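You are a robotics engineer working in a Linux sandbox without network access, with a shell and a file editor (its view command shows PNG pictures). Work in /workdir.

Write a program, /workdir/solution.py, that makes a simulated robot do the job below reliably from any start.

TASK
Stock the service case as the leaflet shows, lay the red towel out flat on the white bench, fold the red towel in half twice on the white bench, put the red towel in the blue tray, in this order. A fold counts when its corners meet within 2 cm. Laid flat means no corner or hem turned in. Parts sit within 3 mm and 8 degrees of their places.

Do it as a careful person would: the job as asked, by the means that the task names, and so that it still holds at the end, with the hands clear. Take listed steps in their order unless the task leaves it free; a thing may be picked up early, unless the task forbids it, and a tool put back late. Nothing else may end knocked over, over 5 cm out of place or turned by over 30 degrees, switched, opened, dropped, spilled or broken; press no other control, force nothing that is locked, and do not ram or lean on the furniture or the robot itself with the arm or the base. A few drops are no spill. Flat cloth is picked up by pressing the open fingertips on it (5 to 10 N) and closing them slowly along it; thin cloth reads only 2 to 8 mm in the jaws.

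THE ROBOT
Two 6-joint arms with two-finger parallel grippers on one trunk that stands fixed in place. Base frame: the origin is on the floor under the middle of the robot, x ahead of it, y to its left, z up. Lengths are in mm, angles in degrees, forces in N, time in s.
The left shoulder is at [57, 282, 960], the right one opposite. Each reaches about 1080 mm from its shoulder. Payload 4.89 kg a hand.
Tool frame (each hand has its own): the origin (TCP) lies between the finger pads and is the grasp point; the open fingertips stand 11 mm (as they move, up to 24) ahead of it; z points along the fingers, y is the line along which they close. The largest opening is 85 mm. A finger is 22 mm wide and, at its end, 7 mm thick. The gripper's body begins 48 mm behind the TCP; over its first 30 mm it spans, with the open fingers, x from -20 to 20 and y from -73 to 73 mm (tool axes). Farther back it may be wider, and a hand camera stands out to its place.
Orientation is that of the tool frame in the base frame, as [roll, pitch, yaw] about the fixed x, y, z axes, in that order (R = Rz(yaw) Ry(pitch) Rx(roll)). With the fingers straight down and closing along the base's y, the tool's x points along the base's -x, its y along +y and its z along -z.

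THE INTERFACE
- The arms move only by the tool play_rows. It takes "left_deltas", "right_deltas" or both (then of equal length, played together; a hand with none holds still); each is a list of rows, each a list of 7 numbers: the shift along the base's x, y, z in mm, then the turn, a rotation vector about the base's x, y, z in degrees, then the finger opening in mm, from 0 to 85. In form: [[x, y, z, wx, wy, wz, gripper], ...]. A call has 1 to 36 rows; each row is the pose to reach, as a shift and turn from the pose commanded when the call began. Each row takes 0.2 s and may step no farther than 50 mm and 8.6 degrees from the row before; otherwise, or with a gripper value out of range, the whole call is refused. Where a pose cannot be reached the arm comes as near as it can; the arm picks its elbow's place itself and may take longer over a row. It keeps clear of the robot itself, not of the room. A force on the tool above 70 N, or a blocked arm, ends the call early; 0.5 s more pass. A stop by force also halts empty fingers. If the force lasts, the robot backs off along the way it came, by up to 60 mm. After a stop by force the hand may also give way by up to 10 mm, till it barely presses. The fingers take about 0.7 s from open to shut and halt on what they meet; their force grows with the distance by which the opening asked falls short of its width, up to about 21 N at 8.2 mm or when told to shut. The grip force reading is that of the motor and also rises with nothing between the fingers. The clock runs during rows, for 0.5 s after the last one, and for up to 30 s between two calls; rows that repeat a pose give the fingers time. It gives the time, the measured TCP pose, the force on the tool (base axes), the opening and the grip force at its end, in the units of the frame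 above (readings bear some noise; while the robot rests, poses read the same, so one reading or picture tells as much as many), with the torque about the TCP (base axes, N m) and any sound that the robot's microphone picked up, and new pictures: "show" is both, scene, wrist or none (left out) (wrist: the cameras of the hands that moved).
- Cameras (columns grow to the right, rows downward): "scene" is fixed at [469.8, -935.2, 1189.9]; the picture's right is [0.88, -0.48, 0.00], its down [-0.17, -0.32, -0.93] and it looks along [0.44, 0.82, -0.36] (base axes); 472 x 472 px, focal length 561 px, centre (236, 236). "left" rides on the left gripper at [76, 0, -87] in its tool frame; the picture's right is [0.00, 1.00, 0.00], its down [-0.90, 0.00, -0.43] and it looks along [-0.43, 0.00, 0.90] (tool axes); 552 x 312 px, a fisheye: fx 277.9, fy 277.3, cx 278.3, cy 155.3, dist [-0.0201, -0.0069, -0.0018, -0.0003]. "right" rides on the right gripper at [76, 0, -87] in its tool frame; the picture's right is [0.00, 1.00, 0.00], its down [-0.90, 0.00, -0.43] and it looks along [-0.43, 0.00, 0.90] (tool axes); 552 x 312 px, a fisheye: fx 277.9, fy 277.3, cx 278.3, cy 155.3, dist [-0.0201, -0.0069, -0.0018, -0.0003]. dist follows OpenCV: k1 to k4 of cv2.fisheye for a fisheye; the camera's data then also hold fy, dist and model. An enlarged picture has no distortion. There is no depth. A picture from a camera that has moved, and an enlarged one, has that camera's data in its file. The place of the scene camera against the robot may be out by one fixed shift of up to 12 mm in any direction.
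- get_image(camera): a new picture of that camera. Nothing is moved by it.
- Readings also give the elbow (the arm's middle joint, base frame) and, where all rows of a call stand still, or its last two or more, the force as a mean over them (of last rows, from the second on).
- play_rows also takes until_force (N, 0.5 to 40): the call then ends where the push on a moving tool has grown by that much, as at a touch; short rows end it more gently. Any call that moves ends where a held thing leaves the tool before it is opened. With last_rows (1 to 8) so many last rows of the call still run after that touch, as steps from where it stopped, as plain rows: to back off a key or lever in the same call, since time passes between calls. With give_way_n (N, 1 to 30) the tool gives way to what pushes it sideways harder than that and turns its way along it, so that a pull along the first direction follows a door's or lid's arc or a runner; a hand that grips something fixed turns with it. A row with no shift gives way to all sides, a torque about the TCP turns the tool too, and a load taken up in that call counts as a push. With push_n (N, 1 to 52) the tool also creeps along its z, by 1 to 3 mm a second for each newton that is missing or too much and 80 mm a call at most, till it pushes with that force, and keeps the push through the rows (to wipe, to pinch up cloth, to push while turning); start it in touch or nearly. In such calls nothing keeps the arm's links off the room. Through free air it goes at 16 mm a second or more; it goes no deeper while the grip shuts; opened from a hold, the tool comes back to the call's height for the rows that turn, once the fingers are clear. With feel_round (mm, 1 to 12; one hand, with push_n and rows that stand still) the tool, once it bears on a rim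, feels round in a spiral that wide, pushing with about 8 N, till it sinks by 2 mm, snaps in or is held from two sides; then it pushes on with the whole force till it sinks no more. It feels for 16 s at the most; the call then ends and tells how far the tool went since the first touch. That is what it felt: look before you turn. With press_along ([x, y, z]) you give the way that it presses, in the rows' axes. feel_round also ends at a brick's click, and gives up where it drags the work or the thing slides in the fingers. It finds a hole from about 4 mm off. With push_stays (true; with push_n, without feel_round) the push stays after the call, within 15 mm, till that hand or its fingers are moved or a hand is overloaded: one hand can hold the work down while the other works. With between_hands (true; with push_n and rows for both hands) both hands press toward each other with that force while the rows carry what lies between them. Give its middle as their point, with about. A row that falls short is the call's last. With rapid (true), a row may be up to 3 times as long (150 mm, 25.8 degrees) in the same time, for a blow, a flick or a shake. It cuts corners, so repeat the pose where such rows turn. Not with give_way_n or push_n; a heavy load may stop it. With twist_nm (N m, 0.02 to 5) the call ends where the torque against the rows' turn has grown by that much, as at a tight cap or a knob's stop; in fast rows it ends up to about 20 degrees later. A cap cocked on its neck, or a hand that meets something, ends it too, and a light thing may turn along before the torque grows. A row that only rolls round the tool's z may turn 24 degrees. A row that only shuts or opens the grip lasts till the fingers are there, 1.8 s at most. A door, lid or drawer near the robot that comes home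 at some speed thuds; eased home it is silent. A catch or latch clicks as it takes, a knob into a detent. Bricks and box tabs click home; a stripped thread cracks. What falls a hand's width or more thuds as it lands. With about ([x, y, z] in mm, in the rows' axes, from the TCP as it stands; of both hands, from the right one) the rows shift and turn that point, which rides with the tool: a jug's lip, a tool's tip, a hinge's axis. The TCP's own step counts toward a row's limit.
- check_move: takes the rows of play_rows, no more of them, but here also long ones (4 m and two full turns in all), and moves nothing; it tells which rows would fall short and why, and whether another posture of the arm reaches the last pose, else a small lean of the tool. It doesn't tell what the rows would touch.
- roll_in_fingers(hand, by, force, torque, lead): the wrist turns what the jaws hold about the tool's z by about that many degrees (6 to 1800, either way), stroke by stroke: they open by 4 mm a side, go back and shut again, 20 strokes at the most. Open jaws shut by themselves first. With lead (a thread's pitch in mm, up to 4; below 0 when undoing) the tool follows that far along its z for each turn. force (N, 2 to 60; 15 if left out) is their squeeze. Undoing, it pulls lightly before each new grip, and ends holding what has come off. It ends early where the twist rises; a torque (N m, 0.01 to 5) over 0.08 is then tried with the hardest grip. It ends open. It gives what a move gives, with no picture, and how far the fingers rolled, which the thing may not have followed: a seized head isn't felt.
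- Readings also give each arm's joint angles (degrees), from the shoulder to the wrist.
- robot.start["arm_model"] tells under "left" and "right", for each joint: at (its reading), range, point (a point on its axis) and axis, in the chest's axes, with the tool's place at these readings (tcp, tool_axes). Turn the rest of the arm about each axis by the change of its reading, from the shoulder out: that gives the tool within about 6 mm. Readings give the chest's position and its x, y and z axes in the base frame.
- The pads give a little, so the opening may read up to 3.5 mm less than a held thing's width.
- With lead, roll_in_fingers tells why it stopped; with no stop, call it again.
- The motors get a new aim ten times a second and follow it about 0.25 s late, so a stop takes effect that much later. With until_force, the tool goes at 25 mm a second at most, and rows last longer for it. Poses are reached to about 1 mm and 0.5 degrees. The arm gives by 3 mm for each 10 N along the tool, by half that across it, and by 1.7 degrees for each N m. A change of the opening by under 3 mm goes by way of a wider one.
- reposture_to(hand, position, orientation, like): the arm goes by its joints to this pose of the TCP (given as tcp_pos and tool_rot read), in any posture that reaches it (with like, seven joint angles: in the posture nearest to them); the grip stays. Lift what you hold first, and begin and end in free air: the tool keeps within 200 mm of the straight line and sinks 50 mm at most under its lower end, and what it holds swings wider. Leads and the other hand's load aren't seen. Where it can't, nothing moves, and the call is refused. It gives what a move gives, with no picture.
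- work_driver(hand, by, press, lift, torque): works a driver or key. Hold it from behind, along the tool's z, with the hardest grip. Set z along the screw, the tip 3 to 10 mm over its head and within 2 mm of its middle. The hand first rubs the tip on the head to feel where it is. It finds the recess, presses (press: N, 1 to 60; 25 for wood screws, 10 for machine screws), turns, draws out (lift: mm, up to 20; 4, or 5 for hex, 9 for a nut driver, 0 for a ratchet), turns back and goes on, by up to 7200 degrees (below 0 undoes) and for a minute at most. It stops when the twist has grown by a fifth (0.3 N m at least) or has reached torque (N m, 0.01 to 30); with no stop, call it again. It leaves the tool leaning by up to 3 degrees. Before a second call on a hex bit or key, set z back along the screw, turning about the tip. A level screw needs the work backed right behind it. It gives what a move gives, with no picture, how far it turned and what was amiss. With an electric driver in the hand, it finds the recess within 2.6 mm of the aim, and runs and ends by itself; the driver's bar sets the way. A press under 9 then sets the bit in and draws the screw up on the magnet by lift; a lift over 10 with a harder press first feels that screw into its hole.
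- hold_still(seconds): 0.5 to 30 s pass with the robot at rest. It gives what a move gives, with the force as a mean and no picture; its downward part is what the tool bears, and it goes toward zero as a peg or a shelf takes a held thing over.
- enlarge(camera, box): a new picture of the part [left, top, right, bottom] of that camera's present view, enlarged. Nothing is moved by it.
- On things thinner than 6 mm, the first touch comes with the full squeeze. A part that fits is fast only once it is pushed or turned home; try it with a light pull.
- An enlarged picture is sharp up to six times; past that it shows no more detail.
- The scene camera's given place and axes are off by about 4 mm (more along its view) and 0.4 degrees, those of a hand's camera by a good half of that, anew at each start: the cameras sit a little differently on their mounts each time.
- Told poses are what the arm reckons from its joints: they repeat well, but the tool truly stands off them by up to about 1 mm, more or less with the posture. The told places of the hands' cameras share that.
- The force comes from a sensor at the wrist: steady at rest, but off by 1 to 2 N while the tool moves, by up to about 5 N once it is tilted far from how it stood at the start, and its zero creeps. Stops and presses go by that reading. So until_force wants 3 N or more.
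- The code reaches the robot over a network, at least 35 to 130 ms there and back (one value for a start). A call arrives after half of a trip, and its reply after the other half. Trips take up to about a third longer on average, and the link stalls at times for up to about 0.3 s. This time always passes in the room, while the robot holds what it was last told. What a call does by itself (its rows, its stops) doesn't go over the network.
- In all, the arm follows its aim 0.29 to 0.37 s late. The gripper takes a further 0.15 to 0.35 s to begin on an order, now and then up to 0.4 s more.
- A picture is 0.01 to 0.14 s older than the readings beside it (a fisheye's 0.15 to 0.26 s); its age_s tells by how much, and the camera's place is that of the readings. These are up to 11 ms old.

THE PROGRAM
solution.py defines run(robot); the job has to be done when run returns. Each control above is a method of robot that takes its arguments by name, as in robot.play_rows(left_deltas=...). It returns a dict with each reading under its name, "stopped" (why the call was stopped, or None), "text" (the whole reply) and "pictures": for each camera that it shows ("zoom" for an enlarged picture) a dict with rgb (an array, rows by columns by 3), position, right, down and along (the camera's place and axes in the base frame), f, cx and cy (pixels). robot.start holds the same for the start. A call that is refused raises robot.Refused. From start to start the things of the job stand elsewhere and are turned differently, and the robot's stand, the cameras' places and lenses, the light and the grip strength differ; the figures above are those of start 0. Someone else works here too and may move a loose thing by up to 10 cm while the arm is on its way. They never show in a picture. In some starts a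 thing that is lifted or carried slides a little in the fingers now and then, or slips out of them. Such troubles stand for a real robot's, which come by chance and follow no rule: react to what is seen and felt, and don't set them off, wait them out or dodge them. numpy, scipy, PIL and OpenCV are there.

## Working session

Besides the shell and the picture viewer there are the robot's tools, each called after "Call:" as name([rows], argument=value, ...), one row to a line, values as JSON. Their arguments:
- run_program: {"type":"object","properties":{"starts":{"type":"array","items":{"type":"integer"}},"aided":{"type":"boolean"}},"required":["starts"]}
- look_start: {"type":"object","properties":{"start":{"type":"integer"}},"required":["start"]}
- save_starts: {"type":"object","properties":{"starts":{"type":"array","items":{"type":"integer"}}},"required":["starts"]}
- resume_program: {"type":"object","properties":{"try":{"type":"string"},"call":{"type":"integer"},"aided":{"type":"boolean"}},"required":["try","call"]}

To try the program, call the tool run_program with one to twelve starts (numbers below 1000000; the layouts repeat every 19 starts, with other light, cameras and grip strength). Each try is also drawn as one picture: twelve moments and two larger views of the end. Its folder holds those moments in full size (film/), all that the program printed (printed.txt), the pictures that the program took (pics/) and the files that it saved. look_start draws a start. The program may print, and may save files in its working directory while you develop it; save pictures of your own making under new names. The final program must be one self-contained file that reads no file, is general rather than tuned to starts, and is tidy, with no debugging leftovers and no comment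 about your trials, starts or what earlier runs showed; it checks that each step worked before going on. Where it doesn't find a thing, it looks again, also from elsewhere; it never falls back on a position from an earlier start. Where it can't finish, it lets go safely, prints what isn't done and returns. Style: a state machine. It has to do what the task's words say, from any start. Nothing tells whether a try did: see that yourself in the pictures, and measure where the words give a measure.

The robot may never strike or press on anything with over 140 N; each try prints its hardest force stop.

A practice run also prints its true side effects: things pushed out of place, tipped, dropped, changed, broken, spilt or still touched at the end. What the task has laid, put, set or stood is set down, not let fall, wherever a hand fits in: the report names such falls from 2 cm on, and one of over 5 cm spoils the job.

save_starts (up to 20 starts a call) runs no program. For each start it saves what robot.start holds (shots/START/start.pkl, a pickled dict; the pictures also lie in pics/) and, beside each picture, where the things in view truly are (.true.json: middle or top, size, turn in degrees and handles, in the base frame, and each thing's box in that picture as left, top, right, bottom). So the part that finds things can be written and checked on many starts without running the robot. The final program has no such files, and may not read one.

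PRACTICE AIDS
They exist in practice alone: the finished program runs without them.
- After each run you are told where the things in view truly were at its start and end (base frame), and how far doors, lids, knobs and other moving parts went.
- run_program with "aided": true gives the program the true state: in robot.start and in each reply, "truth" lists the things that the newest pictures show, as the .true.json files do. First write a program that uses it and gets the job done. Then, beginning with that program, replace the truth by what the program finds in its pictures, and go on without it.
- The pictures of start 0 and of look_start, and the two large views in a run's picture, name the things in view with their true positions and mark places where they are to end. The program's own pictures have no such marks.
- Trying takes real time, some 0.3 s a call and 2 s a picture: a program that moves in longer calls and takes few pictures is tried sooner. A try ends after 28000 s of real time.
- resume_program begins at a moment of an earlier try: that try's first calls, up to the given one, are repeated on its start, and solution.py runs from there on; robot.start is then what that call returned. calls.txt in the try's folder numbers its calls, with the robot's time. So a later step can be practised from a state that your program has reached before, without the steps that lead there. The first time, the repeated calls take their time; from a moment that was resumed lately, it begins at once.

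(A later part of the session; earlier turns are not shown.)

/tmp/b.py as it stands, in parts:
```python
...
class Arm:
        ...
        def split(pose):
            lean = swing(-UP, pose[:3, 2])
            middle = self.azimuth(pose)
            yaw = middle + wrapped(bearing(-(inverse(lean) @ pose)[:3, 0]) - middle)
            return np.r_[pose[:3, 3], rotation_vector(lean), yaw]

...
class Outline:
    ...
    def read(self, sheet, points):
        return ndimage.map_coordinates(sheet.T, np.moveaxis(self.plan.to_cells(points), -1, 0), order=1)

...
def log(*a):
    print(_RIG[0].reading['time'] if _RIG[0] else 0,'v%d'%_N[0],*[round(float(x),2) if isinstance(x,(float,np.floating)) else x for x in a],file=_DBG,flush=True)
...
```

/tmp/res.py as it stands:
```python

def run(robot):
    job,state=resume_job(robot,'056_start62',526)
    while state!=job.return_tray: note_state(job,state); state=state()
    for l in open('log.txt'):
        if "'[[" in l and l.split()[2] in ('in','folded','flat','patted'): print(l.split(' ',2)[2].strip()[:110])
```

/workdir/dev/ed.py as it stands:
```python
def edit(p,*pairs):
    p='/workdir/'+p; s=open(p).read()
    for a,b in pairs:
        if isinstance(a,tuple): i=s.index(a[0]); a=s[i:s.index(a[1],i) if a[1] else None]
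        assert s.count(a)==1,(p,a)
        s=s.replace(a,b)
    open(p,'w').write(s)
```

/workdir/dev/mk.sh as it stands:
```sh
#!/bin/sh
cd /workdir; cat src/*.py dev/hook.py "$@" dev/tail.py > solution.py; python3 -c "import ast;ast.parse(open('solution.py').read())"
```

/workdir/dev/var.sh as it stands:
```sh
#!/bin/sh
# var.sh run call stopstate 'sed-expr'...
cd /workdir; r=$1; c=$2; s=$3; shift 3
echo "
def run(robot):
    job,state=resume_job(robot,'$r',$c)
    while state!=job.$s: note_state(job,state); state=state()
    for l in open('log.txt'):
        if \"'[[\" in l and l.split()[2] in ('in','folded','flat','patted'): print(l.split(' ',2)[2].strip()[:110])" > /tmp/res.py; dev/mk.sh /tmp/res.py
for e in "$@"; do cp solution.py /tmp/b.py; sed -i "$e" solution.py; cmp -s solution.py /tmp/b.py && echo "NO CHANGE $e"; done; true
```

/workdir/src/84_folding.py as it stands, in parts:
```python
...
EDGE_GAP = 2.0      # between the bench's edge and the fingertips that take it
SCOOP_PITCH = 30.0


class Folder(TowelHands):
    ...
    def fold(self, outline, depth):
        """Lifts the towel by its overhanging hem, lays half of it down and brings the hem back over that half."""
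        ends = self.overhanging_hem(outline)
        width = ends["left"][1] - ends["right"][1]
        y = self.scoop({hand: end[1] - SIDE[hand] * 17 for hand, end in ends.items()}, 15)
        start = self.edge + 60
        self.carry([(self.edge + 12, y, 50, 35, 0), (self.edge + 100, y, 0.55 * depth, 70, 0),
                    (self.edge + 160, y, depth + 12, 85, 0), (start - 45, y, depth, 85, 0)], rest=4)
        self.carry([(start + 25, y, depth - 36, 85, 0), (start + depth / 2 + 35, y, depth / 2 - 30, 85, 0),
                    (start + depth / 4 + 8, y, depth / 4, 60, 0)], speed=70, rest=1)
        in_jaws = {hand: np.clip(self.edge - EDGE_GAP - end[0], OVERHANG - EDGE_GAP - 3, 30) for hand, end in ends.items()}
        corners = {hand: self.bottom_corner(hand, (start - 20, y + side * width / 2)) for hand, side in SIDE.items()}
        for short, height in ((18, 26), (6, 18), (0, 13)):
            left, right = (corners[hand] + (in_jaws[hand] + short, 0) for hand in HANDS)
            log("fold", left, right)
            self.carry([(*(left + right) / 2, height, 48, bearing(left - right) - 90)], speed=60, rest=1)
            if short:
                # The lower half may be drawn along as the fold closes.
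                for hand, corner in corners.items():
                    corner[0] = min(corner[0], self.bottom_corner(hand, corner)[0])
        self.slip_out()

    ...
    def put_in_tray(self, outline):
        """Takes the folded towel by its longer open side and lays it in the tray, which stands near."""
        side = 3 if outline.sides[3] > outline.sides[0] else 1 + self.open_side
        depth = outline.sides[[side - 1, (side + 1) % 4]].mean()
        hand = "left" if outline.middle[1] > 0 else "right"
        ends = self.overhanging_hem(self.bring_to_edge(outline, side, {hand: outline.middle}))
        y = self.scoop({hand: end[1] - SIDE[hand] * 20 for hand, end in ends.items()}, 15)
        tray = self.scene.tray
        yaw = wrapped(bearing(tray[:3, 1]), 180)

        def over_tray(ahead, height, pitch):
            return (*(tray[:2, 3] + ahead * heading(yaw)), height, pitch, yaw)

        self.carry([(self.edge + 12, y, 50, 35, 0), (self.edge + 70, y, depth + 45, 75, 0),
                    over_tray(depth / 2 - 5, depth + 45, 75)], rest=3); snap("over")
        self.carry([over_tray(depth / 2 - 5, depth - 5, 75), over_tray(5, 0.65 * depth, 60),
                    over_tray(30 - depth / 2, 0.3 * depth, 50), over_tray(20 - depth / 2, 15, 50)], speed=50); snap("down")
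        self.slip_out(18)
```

```bash
cd /workdir && cat > /tmp/e.py <<'E'
exec(open('dev/ed.py').read())
edit('src/84_folding.py',
("over_tray(30 - depth / 2, 0.3 * depth, 50), over_tray(20 - depth / 2, 15, 50)","over_tray(35 - depth / 2, 0.3 * depth, 48), over_tray(27 - depth / 2, 24, 42)"),
("((18, 26), (6, 18), (0, 13))","((18, 28), (6, 21), (0, 17))"),
("(in_jaws[hand] + short, 0)","(in_jaws[hand] + FALL_BACK + short, 0)"),
("height, 48, bearing","height, 40, bearing"),
("SCOOP_PITCH = 30.0\n","SCOOP_PITCH = 30.0\nFALL_BACK = 5.0     # how far a hem comes toward the robot as it sinks off the fingers\n"))
E
python3 /tmp/e.py; grep "STATE fold_once\|folded (" runs/056_start{62,59}/log.txt | cut -c1-120; cat > dev/bias.py <<'E'
import sys,glob,ast,numpy as np
for d in sorted(glob.glob('/workdir/runs/'+sys.argv[1]+'*/log.txt')):
    out=[]
    for l in open(d):
        w=l.split()
        if w[2] in('folded','in') and "'[[" in l:
            a=np.array(ast.literal_eval(l.split("'")[1]))
            if np.ptp(a[:,1])>100:
                a=a[np.argsort(a[:,1])]; out.append(str([(p[p[:,2].argsort(kind='stable')][1]-p[p[:,2].argsort(kind='stable')][0]).tolist() for p in (a[:2],a[2:])]))
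            else: out.append(str((a-a[a[:,2].argmin()])[np.argsort(a[:,2])][1:].tolist()))
    print(d.split('start')[1][:-8],' | '.join(o.replace(' ','') for o in out))
E
python3 dev/bias.py 056; dev/var.sh 056_start59 $(grep "STATE fold_once" runs/056_start59/log.txt | awk '{print $6}') return_tray
```

```text
runs/056_start62/log.txt:698.9 v184 STATE fold_once call 459
runs/056_start62/log.txt:754.3 v194 folded ('[[622,-113,741],[618,239,741],[616,241,743],[621,-112,747]]', 0.52) [7.6, 7
runs/056_start62/log.txt:822.9 v204 folded ('[[633,137,743],[632,136,742],[634,139,741],[637,139,752]]', 0.26) [7.3, 8.7
runs/056_start59/log.txt:612.7 v132 STATE fold_once call 394
runs/056_start59/log.txt:668.7 v142 folded ('[[624,177,745],[625,176,742],[628,-116,741],[625,-118,743]]', 0.5) [7.5, 7.
runs/056_start59/log.txt:730.6 v152 folded ('[[651,122,741],[640,116,741],[646,118,743],[642,117,756]]', 0.26) [7.1, 7.1
57 [[-1,-2,1],[-1,1,6]] | [[-7,-2,2],[-10,-3,3],[-9,-2,5]] | [[-7,-3,3],[-5,-4,4],[-2,-2,6]]
58 [[2,3,2],[-1,3,7]] | [[-2,-1,5],[-5,-8,5],[2,-2,7]] | [[7,-5,5],[13,-7,5],[9,0,7]]
59 [[-3,-2,2],[-1,1,3]] | [[-11,-6,0],[-5,-4,2],[-9,-5,15]] | [[-8,-3,0],[-5,-3,2],[-1,-3,8]]
60 [[-1,0,3],[-4,1,8]] | [[-2,-3,3],[-5,-1,4],[-3,-1,7]] | [[-2,-3,2],[-2,-1,4],[2,0,7]]
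61 [[-1,-3,5],[-5,3,2]] | [[-5,-5,1],[-7,-5,4],[-7,-4,8]] | [[-2,-4,1],[-1,-4,4],[2,-3,8]]
62 [[-1,1,6],[-2,2,2]] | [[-2,-3,1],[-1,-2,2],[3,0,11]] | [[3,-2,6],[5,-2,8],[1,4,19]]
63 
64 [[0,-3,6],[-1,1,7]] | [[-9,-4,1],[-11,-5,3],[-9,-6,7]] | [[-7,-5,2],[-4,-4,4],[-2,-5,7]]
```

Call:
resume_program(try="056_start59", call=394, aided=true)

```text
start 59: the program ran to its end; ended at 819 s after 91 calls; force stops 0; side effects: none; picture: runs/065_start59/film.png
truly, at the start (base frame, mm): service case middle [938.0, -344.0, 756.0], turned -61.0 degrees; belt carton middle [722.0, -295.0, 775.0], turned -151.0 degrees; rod oil bottle middle [694.0, -157.0, 778.0], turned 46.0 degrees; swab tube middle [752.0, -240.0, 781.0], turned -96.0 degrees; spare feed motor middle [642.0, -364.0, 769.0], turned 174.0 degrees; grease pot middle [786.0, -523.0, 758.0], turned 148.0 degrees; fuse carton middle [645.0, -311.0, 760.0], turned -91.0 degrees; flanged idler middle [692.0, -407.0, 749.0], turned 58.0 degrees; idler spring middle [771.0, -437.0, 761.0], turned -177.0 degrees; small tape roll middle [674.0, -537.0, 749.0], turned 51.0 degrees; red towel middle [735.0, 224.0, 761.0], its own corners [[712.0, 249.0, 742.0], [665.0, 132.0, 741.0], [698.0, 138.0, 771.0], [831.0, 353.0, 743.0]], 27% lying open; white bench top [945.0, -50.0, 740.0], turned -90.0 degrees; blue tray top [995.0, 208.0, 744.0], turned -73.0 degrees; spring stand middle [655.0, -475.0, 749.0], turned 0.0 degrees
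truly, at the end (base frame, mm): service case middle [938.0, -344.0, 756.0], turned -61.0 degrees; belt carton middle [948.0, -265.0, 780.0], turned 119.0 degrees; rod oil bottle middle [978.0, -321.0, 783.0], turned 35.0 degrees; swab tube middle [1009.0, -376.0, 786.0], turned -148.0 degrees; spare feed motor middle [906.0, -288.0, 774.0], turned -168.0 degrees; grease pot middle [937.0, -343.0, 763.0], turned 119.0 degrees; fuse carton middle [969.0, -399.0, 765.0], turned -60.0 degrees; flanged idler middle [865.0, -310.0, 766.0], turned 69.0 degrees; idler spring middle [896.0, -366.0, 766.0], turned -172.0 degrees; small tape roll middle [928.0, -422.0, 766.0], turned 92.0 degrees; red towel middle [906.0, 28.0, 748.0], its own corners [[840.0, 114.0, 745.0], [829.0, 113.0, 745.0], [847.0, 118.0, 748.0], [844.0, 114.0, 749.0]], 27% lying open; white bench top [945.0, -50.0, 740.0], turned -90.0 degrees; blue tray top [911.0, 29.0, 744.0], turned -90.0 degrees; blue tray middle [911.0, 29.0, 755.0], turned -90.0 degrees; spring stand middle [655.0, -475.0, 749.0], turned 0.0 degrees
folded ('[[629,176,745],[626,175,742],[629,-116,741],[630,-119,743]]', 0.5) [7.5, 7.5]
folded ('[[653,118,743],[633,104,741],[644,111,742],[635,106,745]]', 0.26) [8.2, 7.1]
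in tray ('[[840,114,745],[829,113,745],[847,118,748],[844,114,749]]', 0.27) [18.4, 18.0]
```

```bash
cd /workdir; python3 dev/bias.py 065; dev/var.sh 056_start62 459 return_tray
```

```text
59 [[1,-3,2],[3,1,3]] | [[11,7,1],[20,14,2],[2,2,4]] | [[-11,-1,0],[7,4,3],[4,0,4]]
```

Call:
resume_program(try="056_start62", call=459, aided=true)

```text
start 62: the program ran to its end; ended at 924 s after 92 calls; force stops 0; side effects: none; picture: runs/066_start62/film.png
truly, at the start (base frame, mm): service case middle [927.0, -224.0, 756.0], turned 4.0 degrees; belt carton middle [738.0, -247.0, 775.0], turned -77.0 degrees; rod oil bottle middle [764.0, -6.0, 778.0], turned -99.0 degrees; swab tube middle [741.0, -93.0, 781.0], turned -95.0 degrees; spare feed motor middle [729.0, 106.0, 769.0], turned 139.0 degrees; grease pot middle [930.0, -44.0, 758.0], turned 55.0 degrees; fuse carton middle [670.0, -86.0, 760.0], turned 8.0 degrees; flanged idler middle [654.0, -216.0, 749.0], turned 178.0 degrees; idler spring middle [818.0, -359.0, 761.0], turned 37.0 degrees; small tape roll middle [700.0, -362.0, 749.0], turned 107.0 degrees; red towel middle [752.0, 443.0, 758.0], its own corners [[726.0, 466.0, 741.0], [698.0, 340.0, 741.0], [761.0, 384.0, 756.0], [822.0, 563.0, 741.0]], 28% lying open; white bench top [945.0, 150.0, 740.0], turned -90.0 degrees; blue tray top [1109.0, 449.0, 744.0], turned -84.0 degrees; spring stand middle [655.0, -275.0, 749.0], turned 0.0 degrees
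truly, at the end (base frame, mm): service case middle [927.0, -224.0, 756.0], turned 4.0 degrees; belt carton middle [859.0, -181.0, 780.0], turned 4.0 degrees; rod oil bottle middle [923.0, -177.0, 783.0], turned -122.0 degrees; swab tube middle [987.0, -173.0, 786.0], turned -91.0 degrees; spare feed motor middle [862.0, -228.0, 774.0], turned -167.0 degrees; grease pot middle [926.0, -223.0, 763.0], turned 4.0 degrees; fuse carton middle [990.0, -219.0, 765.0], turned 4.0 degrees; flanged idler middle [866.0, -275.0, 766.0], turned 109.0 degrees; idler spring middle [930.0, -270.0, 766.0], turned 1.0 degrees; small tape roll middle [994.0, -266.0, 766.0], turned -178.0 degrees; red towel middle [930.0, 63.0, 749.0], its own corners [[868.0, -26.0, 748.0], [863.0, -25.0, 747.0], [846.0, -16.0, 745.0], [871.0, -22.0, 759.0]], 27% lying open; white bench top [945.0, 150.0, 740.0], turned -90.0 degrees; blue tray top [937.0, 65.0, 744.0], turned -90.0 degrees; blue tray middle [937.0, 65.0, 755.0], turned -90.0 degrees; spring stand middle [655.0, -275.0, 749.0], turned 0.0 degrees
folded ('[[624,-113,741],[623,239,741],[626,240,743],[629,-112,748]]', 0.52) [7.6, 7.6]
folded ('[[635,131,744],[636,133,742],[641,135,741],[639,127,753]]', 0.26) [7.3, 7.6]
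in tray ('[[868,-26,748],[863,-25,747],[846,-16,745],[871,-22,759]]', 0.27) [18.5, 17.9]
```

```bash
cd /workdir; python3 dev/bias.py 066
```

```text
62 [[5,1,7],[3,1,2]] | [[-5,-2,1],[-6,-4,3],[-2,-8,12]] | [[17,-9,2],[22,-10,3],[25,-6,14]]
```

```bash
cd /workdir && cat src/84_folding.py && diff dev/src_056/84_folding.py src/84_folding.py; ls runs | tail -20
```

```text
# ---------------------------------------------------------------- folding the towel

OVERHANG = 18.0     # how far a hem is slid past the bench's edge to be taken
EDGE_GAP = 2.0      # between the bench's edge and the fingertips that take it
SCOOP_PITCH = 30.0
FALL_BACK = 5.0     # how far a hem comes toward the robot as it sinks off the fingers


class Folder(TowelHands):
    """Moves that fold the towel and put it away. They take it by a hem that hangs over the bench's edge."""

    def __init__(self, rig, scene):
        super().__init__(rig, scene)
        self.open_side = 1    # where the corners of the twice folded towel lie: to the left (1) or right (-1)

    def bring_to_edge(self, outline, side, spots, overhang=OVERHANG):
        """Slides the towel until one side hangs over the bench's edge. Returns the new outline."""
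        left, right = outline.corners[side], outline.corners[(side + 1) % 4]
        angle = wrapped(90 - bearing(left - right))
        depth = np.percentile((outline.middle - outline.hem(side)) @ heading(-angle), 50)
        self.slide(spots, -angle, outline.middle, np.array([self.edge - overhang + depth, outline.middle[1]]), angle)
        return self.look()

    def overhanging_hem(self, outline):
        """The ends of the hem that hangs over the edge, for each hand."""
        near = outline.points[np.abs(outline.points[:, 0] - self.edge) < 8]
        if outline.points[:, 0].min() > self.edge - OVERHANG / 2:
            raise Trouble("the hem does not hang over the edge")
        ends = {}
        for hand, side in SIDE.items():
            y = side * (side * near[:, 1]).max()
            ends[hand] = np.array([outline.points[np.abs(outline.points[:, 1] - y) < 35, 0].min(), y])
        return ends

    def scoop(self, places, splay):
        """Takes the overhanging hem at these y, one finger coming up from below."""
        middle = np.mean(list(places.values()))
        for hand, y in places.items():
            self.holds[hand] = shift(y=y - middle) @ turn(z=-SIDE[hand] * splay) @ turn(y=90) @ turn(z=SIDE[hand] * 90)

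        def lower_finger_at(hand, back, height, gap):
            tips = shift(self.edge - EDGE_GAP - back, middle, self.level + height) @ turn(y=SCOOP_PITCH) @ self.holds[hand]
            return tips @ shift(0, np.sign(tips[2, 1]) * gap / 2, -fingertip(gap))

        rig, gap = self.rig, 60
        rig.go({hand: [lower_finger_at(hand, 35, z, gap) for z in (60, -38)] for hand in places}, grip=gap)
        rig.go({hand: [lower_finger_at(hand, 0, z, gap) for z in (-38, -1)] for hand in places}, speed=50)
        rig.play({hand: [(lower_finger_at(hand, 0, -1, g), g) for g in [*np.linspace(50, 0, 6), 0, 0, 0, 0, 0]]
                  for hand in places})
        if any(rig.gap(hand) < 0.5 for hand in places):
            self.slip_out()
            raise Trouble("the hem did not come between the fingers")
        return middle

    def slip_out(self, gap=22.0):
        """Lifts the upper finger and draws the lower one out from under the hem."""
        rig = self.rig
        tips = {hand: rig.pose(hand) @ shift(z=fingertip(0)) for hand in self.holds}
        rig.play({hand: [(pose @ shift(0, np.sign(pose[2, 1]) * g / 2, -fingertip(g)), g)
                         for g in (gap / 2, gap, gap, gap, gap)] for hand, pose in tips.items()})
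        rig.go({hand: rig.pose(hand) @ shift(z=-45) for hand in tips}, speed=100)
        self.holds.clear()

    def bottom_corner(self, hand, expected):
        """Where a corner of the part that already lies on the bench is."""
        middle = np.append(expected, self.level + 2)
        plan = Plan(middle, 60.0, middle[2], 1.0)
        patches = plan.patches(plan.cover([self.rig.look_at(hand, middle, 70)], "red"), 25)
        if not patches:
            raise Trouble("the lower corner of the fold is not to be seen")
        points = np.vstack(patches)
        return points[(points @ (-1, SIDE[hand])).argmax()]

    def fold(self, outline, depth):
        """Lifts the towel by its overhanging hem, lays half of it down and brings the hem back over that half."""
        ends = self.overhanging_hem(outline)
        width = ends["left"][1] - ends["right"][1]
        y = self.scoop({hand: end[1] - SIDE[hand] * 17 for hand, end in ends.items()}, 15)
        start = self.edge + 60
        self.carry([(self.edge + 12, y, 50, 35, 0), (self.edge + 100, y, 0.55 * depth, 70, 0),
                    (self.edge + 160, y, depth + 12, 85, 0), (start - 45, y, depth, 85, 0)], rest=4)
        self.carry([(start + 25, y, depth - 36, 85, 0), (start + depth / 2 + 35, y, depth / 2 - 30, 85, 0),
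                    (start + depth / 4 + 8, y, depth / 4, 60, 0)], speed=70, rest=1)
        in_jaws = {hand: np.clip(self.edge - EDGE_GAP - end[0], OVERHANG - EDGE_GAP - 3, 30) for hand, end in ends.items()}
        corners = {hand: self.bottom_corner(hand, (start - 20, y + side * width / 2)) for hand, side in SIDE.items()}
        for short, height in ((18, 28), (6, 21), (0, 17)):
            left, right = (corners[hand] + (in_jaws[hand] + FALL_BACK + short, 0) for hand in HANDS)
            log("fold", left, right)
            self.carry([(*(left + right) / 2, height, 40, bearing(left - right) - 90)], speed=60, rest=1)
            if short:
                # The lower half may be drawn along as the fold closes.
                for hand, corner in corners.items():
                    corner[0] = min(corner[0], self.bottom_corner(hand, corner)[0])
        self.slip_out()

    def near_hem_to_edge(self, outline):
        right, _, _, left = outline.corners
        across = unit(left - right)
        ahead = 48 * heading(bearing(across) - 90)
        return self.bring_to_edge(outline, 3, {"left": left + ahead - 58 * across, "right": right + ahead + 58 * across})

    def side_hem_to_edge(self, outline, side, overhang=OVERHANG):
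        """Turns the towel until its left (1) or right (-1) hem hangs over the edge."""
        spots = {hand: outline.middle + SIDE[hand] * (outline.width / 2 - 42) * heading(outline.yaw + 90) for hand in HANDS}
        return self.bring_to_edge(outline, 1 + side, spots, overhang)

    def lay_afresh(self, outline):
        """Lifts the towel by its near hem, so that the far corners fall open, and lays it down toward the robot."""
        depth = TOWEL_SIDES[int(outline.sides[3] < TOWEL_SIDES.mean())]
        ends = self.overhanging_hem(self.near_hem_to_edge(outline))
        y = self.scoop({hand: end[1] - SIDE[hand] * 17 for hand, end in ends.items()}, 15)
        far, lane = self.edge + 12 + depth, self.scene.lane
        self.carry([(self.edge + 12, y, 50, 35, 0), (self.edge + 100, y, 0.55 * depth, 70, 0),
                    (self.edge + 160, y, depth + 12, 70, 0), (far + 25, lane, depth - 5, 40, 0)], rest=5)
        snap("hang")
        self.carry([(far - 40, lane, depth - 45, 45, 0), (far - depth / 2 - 10, lane, depth / 2 - 20, 55, 0),
                    (self.edge + 50, lane, 25, 48, 0), (self.edge + 28, lane, 9, 48, 0)], speed=70, rest=1)
        snap("laid")
        self.slip_out()
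        self.scene.towel = np.array([far - depth / 2, lane])

    def fold_first(self, outline):
        self.fold(self.near_hem_to_edge(outline), outline.length)

    def fold_second(self, outline):
        """Turns the strip end-on to the edge, the nearer arm taking the far end, and folds it."""
        self.open_side = 1 if outline.middle[1] > 0 else -1
        self.fold(self.side_hem_to_edge(outline, -self.open_side), outline.width)

    def put_in_tray(self, outline):
        """Takes the folded towel by its longer open side and lays it in the tray, which stands near."""
        side = 3 if outline.sides[3] > outline.sides[0] else 1 + self.open_side
        depth = outline.sides[[side - 1, (side + 1) % 4]].mean()
        hand = "left" if outline.middle[1] > 0 else "right"
        ends = self.overhanging_hem(self.bring_to_edge(outline, side, {hand: outline.middle}))
        y = self.scoop({hand: end[1] - SIDE[hand] * 20 for hand, end in ends.items()}, 15)
        tray = self.scene.tray
        yaw = wrapped(bearing(tray[:3, 1]), 180)

        def over_tray(ahead, height, pitch):
            return (*(tray[:2, 3] + ahead * heading(yaw)), height, pitch, yaw)

        self.carry([(self.edge + 12, y, 50, 35, 0), (self.edge + 70, y, depth + 45, 75, 0),
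                    over_tray(depth / 2 - 5, depth + 45, 75)], rest=3); snap("over")
        self.carry([over_tray(depth / 2 - 5, depth - 5, 75), over_tray(5, 0.65 * depth, 60),
                    over_tray(35 - depth / 2, 0.3 * depth, 48), over_tray(27 - depth / 2, 24, 42)], speed=50); snap("down")
        self.slip_out(18)


5a6
> FALL_BACK = 5.0     # how far a hem comes toward the robot as it sinks off the fingers
85,86c86,87
<         for short, height in ((18, 26), (6, 18), (0, 13)):
<             left, right = (corners[hand] + (in_jaws[hand] + short, 0) for hand in HANDS)
---
>         for short, height in ((18, 28), (6, 21), (0, 17)):
>             left, right = (corners[hand] + (in_jaws[hand] + FALL_BACK + short, 0) for hand in HANDS)
88c89
<             self.carry([(*(left + right) / 2, height, 48, bearing(left - right) - 90)], speed=60, rest=1)
---
>             self.carry([(*(left + right) / 2, height, 40, bearing(left - right) - 90)], speed=60, rest=1)
145c146
<                     over_tray(30 - depth / 2, 0.3 * depth, 50), over_tray(20 - depth / 2, 15, 50)], speed=50); snap("down")
---
>                     over_tray(35 - depth / 2, 0.3 * depth, 48), over_tray(27 - depth / 2, 24, 42)], speed=50); snap("down")
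056_start58
056_start59
056_start60
056_start61
056_start62
056_start63
056_start64
057_start0
057_start1
057_start2
057_start3
058_start3
059_start3
060_start2
061_start3
062_start1
063_start1
064_start62
065_start59
066_start62
```

```bash
cd /workdir && cat dev/var.sh dev/mk.sh dev/res.sh dev/bias.py dev/final.py; cat src/86_tray.py src/90_job.py
```

```text
#!/bin/sh
# var.sh run call stopstate 'sed-expr'...
cd /workdir; r=$1; c=$2; s=$3; shift 3
echo "
def run(robot):
    job,state=resume_job(robot,'$r',$c)
    while state!=job.$s: note_state(job,state); state=state()
    for l in open('log.txt'):
        if \"'[[\" in l and l.split()[2] in ('in','folded','flat','patted'): print(l.split(' ',2)[2].strip()[:110])" > /tmp/res.py; dev/mk.sh /tmp/res.py
for e in "$@"; do cp solution.py /tmp/b.py; sed -i "$e" solution.py; cmp -s solution.py /tmp/b.py && echo "NO CHANGE $e"; done; true
#!/bin/sh
cd /workdir; cat src/*.py dev/hook.py "$@" dev/tail.py > solution.py; python3 -c "import ast;ast.parse(open('solution.py').read())"
#!/bin/sh
# res.sh run call [state]
cd /workdir; echo "
def run(robot):
    job,state=resume_job(robot,'$1',$2,'$3' or None); job.run(state)" > /tmp/res.py; dev/mk.sh /tmp/res.py
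import sys,glob,ast,numpy as np
for d in sorted(glob.glob('/workdir/runs/'+sys.argv[1]+'*/log.txt')):
    out=[]
    for l in open(d):
        w=l.split()
        if w[2] in('folded','in') and "'[[" in l:
            a=np.array(ast.literal_eval(l.split("'")[1]))
            if np.ptp(a[:,1])>100:
                a=a[np.argsort(a[:,1])]; out.append(str([(p[p[:,2].argsort(kind='stable')][1]-p[p[:,2].argsort(kind='stable')][0]).tolist() for p in (a[:2],a[2:])]))
            else: out.append(str((a-a[a[:,2].argmin()])[np.argsort(a[:,2])][1:].tolist()))
    print(d.split('start')[1][:-8],' | '.join(o.replace(' ','') for o in out))
"""Builds the final solution.py from src/ without the development calls."""
import ast, glob, re, sys
src = "".join(open(f).read() for f in sorted(glob.glob('/workdir/src/*.py')))
DEV = {'log', 'snap', 'note_state'}
tree = ast.parse(src)
lines = src.split('\n')
cuts = []
for node in ast.walk(tree):
    dev = (isinstance(node, ast.Expr) and isinstance(node.value, ast.Call) and isinstance(node.value.func, ast.Name) and node.value.func.id in DEV) or \
          (isinstance(node, ast.Assign) and isinstance(node.targets[0], ast.Name) and node.targets[0].id == 'note')
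    if dev:
        assert node.lineno == node.end_lineno, lines[node.lineno - 1]
        cuts.append((node.lineno - 1, node.col_offset, node.end_col_offset))
for i, a, b in sorted(cuts, reverse=True):
    l = lines[i][:a] + lines[i][b:]
    lines[i] = l
for i in {c[0] for c in cuts}:
    l = re.sub(r'[; ]+$', '', lines[i])
    lines[i] = l if l.strip() else None
out = '\n'.join(l for l in lines if l is not None).rstrip() + '\n'
ast.parse(out)
for word in ('log(', 'snap(', 'true_', 'truth', 'open(', 'note_state'):
    hits = [l for l in out.split('\n') if re.search(r'(?<![a-z_])' + re.escape(word), l)]
    assert not hits, hits
open(sys.argv[1] if len(sys.argv) > 1 else '/workdir/solution.py', 'w').write(out)
print(len(out.split('\n')), 'lines; longest', max(map(len, out.split('\n'))))
# ---------------------------------------------------------------- the tray

class TrayMover:
    """Slides the tray out of the towel's way, within reach of both hands, and back to its place."""

    def __init__(self, rig, scene):
        self.rig, self.scene = rig, scene
        self.home = None    # where the tray stood before it was first moved

    def sight(self):
        """Sees where the tray is now. Returns the picture."""
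        rig, scene, middle = self.rig, self.scene, self.scene.tray[:3, 3]
        hand = "left" if middle[1] > 0 else "right"
        rig.park(other_hand(hand))
        goal = rig.raised(hand, tool_pose(middle - (120, 0, 0), 0, 12), BENCH_HEIGHT + 290)
        rig.travel({hand: goal}, BENCH_HEIGHT + 170, WIDE_OPEN)
        view = rig.look_at(hand, middle, 230)
        if not scene.find_tray([view]):
            scene.find_tray(scene.sweep())
            raise Trouble("the tray is not where it was")
        return view

    def choose_grasp(self, way):
        """A hand, and its pose on one of the short walls, that can follow the tray along this way."""
        wall = TRAY.pieces[0].half[0] - 2
        for lean, along, hand, end, facing in itertools.product(range(0, 41, 4), (0, 50), HANDS, (1, -1), (1, -1)):
            tips = (end * wall, -facing * along, 9 + PAD_HALF_WIDTH * np.sin(np.radians(lean)))
            grasp = tool_pose(tips, 90 * facing, lean) @ shift(z=-fingertip(4))
            if all(self.rig.arm[hand].slack(pose @ grasp) > 3 for pose in way):
                log("tray grasp", lean, along, hand, end, facing)
                return hand, grasp
        raise Trouble("the tray is out of reach")

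    def slide_to(self, goal):
        """Slides the tray from where it was just seen, passing nearer the robot than what stands beside it."""
        rig, tray = self.rig, self.scene.tray
        goal = goal @ turn(z=180 * (goal[:3, 0] @ tray[:3, 0] < 0))
        nearer, farther = sorted((tray, goal), key=lambda pose: pose[0, 3])
        way = [tray, shift(x=max(nearer[0, 3] - farther[0, 3], -140)) @ farther, goal]
        hand, grasp = self.choose_grasp(way)
        rig.park(other_hand(hand))
        rig.travel({hand: shift(z=32) @ tray @ grasp}, CLEAR_HEIGHT, 20.0)
        if rig.move({hand: tray @ grasp}, speed=25, until_force=8):
            raise Trouble("the fingers met the tray's rim")
        rig.set_grip([hand], 0)
        if not 0.8 < rig.gap(hand) < 9:
            raise Trouble("the tray's wall is not in the fingers")
        self.home = tray if self.home is None else self.home
        self.scene.tray = goal
        rig.move({hand: [shift(z=0.7) @ pose @ grasp for pose in way[1:]]}, speed=80, rest=1)
        rig.set_grip([hand], 14)
        rig.go({hand: shift(z=50) @ rig.pose(hand)}, speed=100)
        self.sight()
        if length((self.scene.tray - goal)[:2, 3]) > 15:
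            raise Trouble("the tray did not follow the hand")

    def holds_towel(self):
        """Looks whether the folded towel lies within the tray's walls."""
        view, tray = self.sight(), self.scene.tray
        plan = Plan(tray[:3, 3], 190.0, tray[2, 3] + 10)
        patches = plan.patches(plan.cover([view], "red"), 0.19 * TOWEL_SIDES.prod())
        if not patches:
            return False
        inside = placed(inverse(tray), np.pad(patches[0], ((0, 0), (0, 1))))[:, :2]
        log("in tray", inside.min(0), inside.max(0), cv2.contourArea(np.float32(inside)))
        return (np.abs(inside) < np.add(TRAY.pieces[0].half, 4)).all()


# ---------------------------------------------------------------- the state machine

STEPS = ("stocking the service case", "laying the towel out flat", "the first fold", "the second fold",
         "putting the towel in the tray", "sliding the tray back to its place")
STOCKED, FLAT, FOLDED_ONCE, FOLDED_TWICE, IN_TRAY, TIDY = range(1, len(STEPS) + 1)


class Job:
    """Each state is a method that does one step, checks it and returns the next state."""

    def __init__(self, robot):
        self.troubles = (Trouble, robot.Refused)
        self.rig = Rig(robot)
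        self.scene = Scene(self.rig)
        self.stocker, self.spreader, self.folder, self.tray = (
            skill(self.rig, self.scene) for skill in (Stocker, Spreader, Folder, TrayMover))
        self.progress = 0      # how many of the steps are done
        self.part = None       # the part that is being stocked
        self.outline = None    # of the towel, as last seen
        self.sides = None      # that the flat or folded towel should have by now
        self.smoothings = 0    # since the towel was last shaken out
        # For each state: how often it may be entered, and the state that follows when it meets trouble.
        self.rules = {
            self.survey: (16, self.survey),
            self.take_part: (40, self.put_part_back),
            self.inspect_part: (20, self.survey),
            self.stand_part_up: (14, self.put_part_back),
            self.seat_part: (20, self.put_part_back),
            self.put_part_back: (12, self.survey),
            self.check_seat: (20, self.survey),
            self.make_room: (10, self.make_room),
            self.spread_towel: (24, self.regain_towel),
            self.take_far_corner: (40, self.regain_towel),
            self.take_next_corner: (20, self.regain_towel),
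            self.open_towel: (12, self.regain_towel),
            self.regain_towel: (16, self.set_towel_down),
            self.smooth_towel: (12, self.set_towel_down),
            self.turn_towel: (12, self.set_towel_down),
            self.check_towel: (26, self.make_room),
            self.fold_once: (6, self.set_towel_down),
            self.fold_again: (6, self.set_towel_down),
            self.fetch_tray: (8, self.fetch_tray),
            self.fill_tray: (4, self.set_towel_down),
            self.set_towel_down: (12, self.set_towel_down),
            self.give_up: (2, self.give_up),
            self.return_tray: (4, self.return_tray),
            self.withdraw: (2, self.withdraw),
        }

    def run(self, state):
        visits = Counter()
        endings = {self.give_up: self.return_tray, self.return_tray: self.withdraw, self.withdraw: None}
        while state:
            visits[state] += 1
            limit, after_trouble = self.rules[state]
            note_state(self, state)
            try:
                state = state() if visits[state] <= limit else endings.get(state, self.give_up)
            except self.troubles as trouble:
                print(f"{state.__name__}: {trouble}"); log("TROUBLE", trouble); snap("trouble")
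                state = after_trouble
        print("The job is done." if self.progress == TIDY else "Not done: " + "; ".join(STEPS[self.progress:]))

    def survey(self):
        scene = self.scene
        views = scene.sweep()
        if scene.bench is None:
            scene.measure_bench(views)
        missing = scene.identify(views)
        if missing:
            raise Trouble("not found: " + ", ".join(missing))
        self.stocker.visit_case()
        return self.take_part

    def take_part(self):
        self.part = next((part for part in self.scene.parts if not part.seated), None)
        if self.part is None:
            self.progress = STOCKED
            return self.make_room
        if self.part.doubtful:
            return self.inspect_part
        self.stocker.choose_grasp(self.part)
        return self.seat_part if self.stocker.pick(self.part) else self.survey

    def inspect_part(self):
        if not self.stocker.inspect(self.part):
            return self.survey
        self.part.doubtful = not is_upright(self.part.pose)
        return self.stand_part_up if self.part.doubtful else self.take_part

    def stand_part_up(self):
        self.stocker.choose_turning_grasp(self.part)
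        if not self.stocker.pick(self.part):
            return self.survey
        self.stocker.set_down(self.part)
        return self.inspect_part

    def seat_part(self):
        stocker, part = self.stocker, self.part
        stocker.carry(part)
        if not stocker.insert(part):
            raise Trouble(f"the {part.name} does not go into its seat")
        stocker.release(part)
        stocker.sight_seat(part)
        return self.take_part if part.seated else self.check_seat

    def put_part_back(self):
        self.stocker.set_down(self.part)
        return self.check_seat

    def check_seat(self):
        self.stocker.visit_case()
        self.stocker.sight_seat(self.part)
        return self.survey if self.part.doubtful else self.take_part

    def make_room(self):
        scene = self.scene
        scene.lane = max(placed(scene.case, CASE.points)[:, 1].max() + 205, 30)
        self.tray.sight()
        rim = placed(scene.tray, TRAY.points)
        if ((rim[:, 0] < scene.edge + 395) & (np.abs(rim[:, 1] - scene.lane) < 215)).any():
            y = max(scene.tray[1, 3], min(scene.case[1, 3] + 495, scene.bench[1, 3] + BENCH_HALF[1] - 130))
            self.tray.slide_to(shift(scene.edge + 500, y, scene.bench[2, 3]) @ turn(z=90))
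        return self.spread_towel

    def spread_towel(self):
        self.outline = self.spreader.look()
        snap("look")
        if self.smoothings < 4 and self.outline.offers_near_hem():
            return self.smooth_towel
        self.spreader.take_any_tip(self.outline)
        self.smoothings = 0
        return self.take_far_corner

    def take_far_corner(self):
        spreader = self.spreader
        if len(spreader.holds) == 2:
            spreader.let_older_go()
        for least_quality in (0.4, 0, 0):
            direction, outline = spreader.draw_out(), spreader.look()
            if spreader.take_corner(outline, [tip for tip in outline.tips() if tip.quality > least_quality], direction):
                spreader.stretch(DIAGONAL_HOLD)
                return self.take_next_corner if spreader.holds_diagonal() else self.take_far_corner
        return self.set_towel_down

    def take_next_corner(self):
        spreader = self.spreader
        spreader.lay_doubled()
        spreader.let_older_go()
        outline = spreader.look()
        if not spreader.take_corner(outline, outline.upper_corners(), 0):
            return self.take_far_corner
        spreader.stretch(HEM_HOLD)
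        return self.open_towel if spreader.holds_hem() else self.take_far_corner

    def open_towel(self):
        self.spreader.lay_open()
        return self.spread_towel

    def regain_towel(self):
        self.spreader.open_empty_hands()
        return self.take_far_corner if self.spreader.holds else self.spread_towel

    def smooth_towel(self):
        self.smoothings += 1
        self.folder.lay_afresh(self.outline)
        self.progress, self.sides = FLAT, TOWEL_SIDES
        return self.check_towel

    def turn_towel(self):
        """A quarter turn, so that a corner which hanging did not open comes between the fingers, and the other way round."""
        self.folder.side_hem_to_edge(self.outline, -1 if self.outline.bluntness().argmax() % 2 else 1, -10)
        return self.spread_towel

    def check_towel(self):
        progress, self.progress = self.progress, STOCKED
        self.outline = self.folder.look()
        snap("flat" if progress == FLAT else "folded")
        flaw = self.outline.flaw(self.sides, progress > FLAT)
        if flaw and progress == FLAT and self.outline.offers_near_hem():
            return self.turn_towel
        if flaw:
            raise Trouble(f"{STEPS[progress - 1]} went wrong: {flaw}")
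        self.progress = progress
        return {FLAT: self.fold_once, FOLDED_ONCE: self.fold_again, FOLDED_TWICE: self.fetch_tray}[progress]

    def fold_once(self):
        self.folder.fold_first(self.outline)
        self.progress, self.sides = FOLDED_ONCE, (self.outline.width, self.outline.length / 2)
        return self.check_towel

    def fold_again(self):
        self.folder.fold_second(self.outline)
        self.progress, self.sides = FOLDED_TWICE, (self.outline.length, self.outline.width / 2)
        return self.check_towel

    def fetch_tray(self):
        scene = self.scene
        self.tray.sight()
        self.tray.slide_to(shift(self.outline.points[:, 0].max() + 115, scene.lane, scene.bench[2, 3]) @ turn(z=90))
        return self.fill_tray

    def fill_tray(self):
        self.folder.put_in_tray(self.folder.look())
        snap("in tray")
        if not self.tray.holds_towel():
            raise Trouble("the towel does not lie within the tray")
        self.progress = IN_TRAY
        return self.return_tray

    def set_towel_down(self):
        self.folder.set_down()
        return self.check_towel if self.progress >= FLAT else self.spread_towel

    def give_up(self):
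        if self.part:
            self.stocker.set_down(self.part)
        self.folder.set_down()
        return self.return_tray

    def return_tray(self):
        if self.tray.home is not None:
            self.tray.sight()
            self.tray.slide_to(self.tray.home)
        if self.progress == IN_TRAY:
            self.progress = TIDY
        snap("end")
        return self.withdraw

    def withdraw(self):
        self.rig.set_grip(HANDS, 40.0)
        for hand in HANDS:
            self.rig.park(hand)


def run(robot):
    job = Job(robot)
    job.run(job.survey)
```

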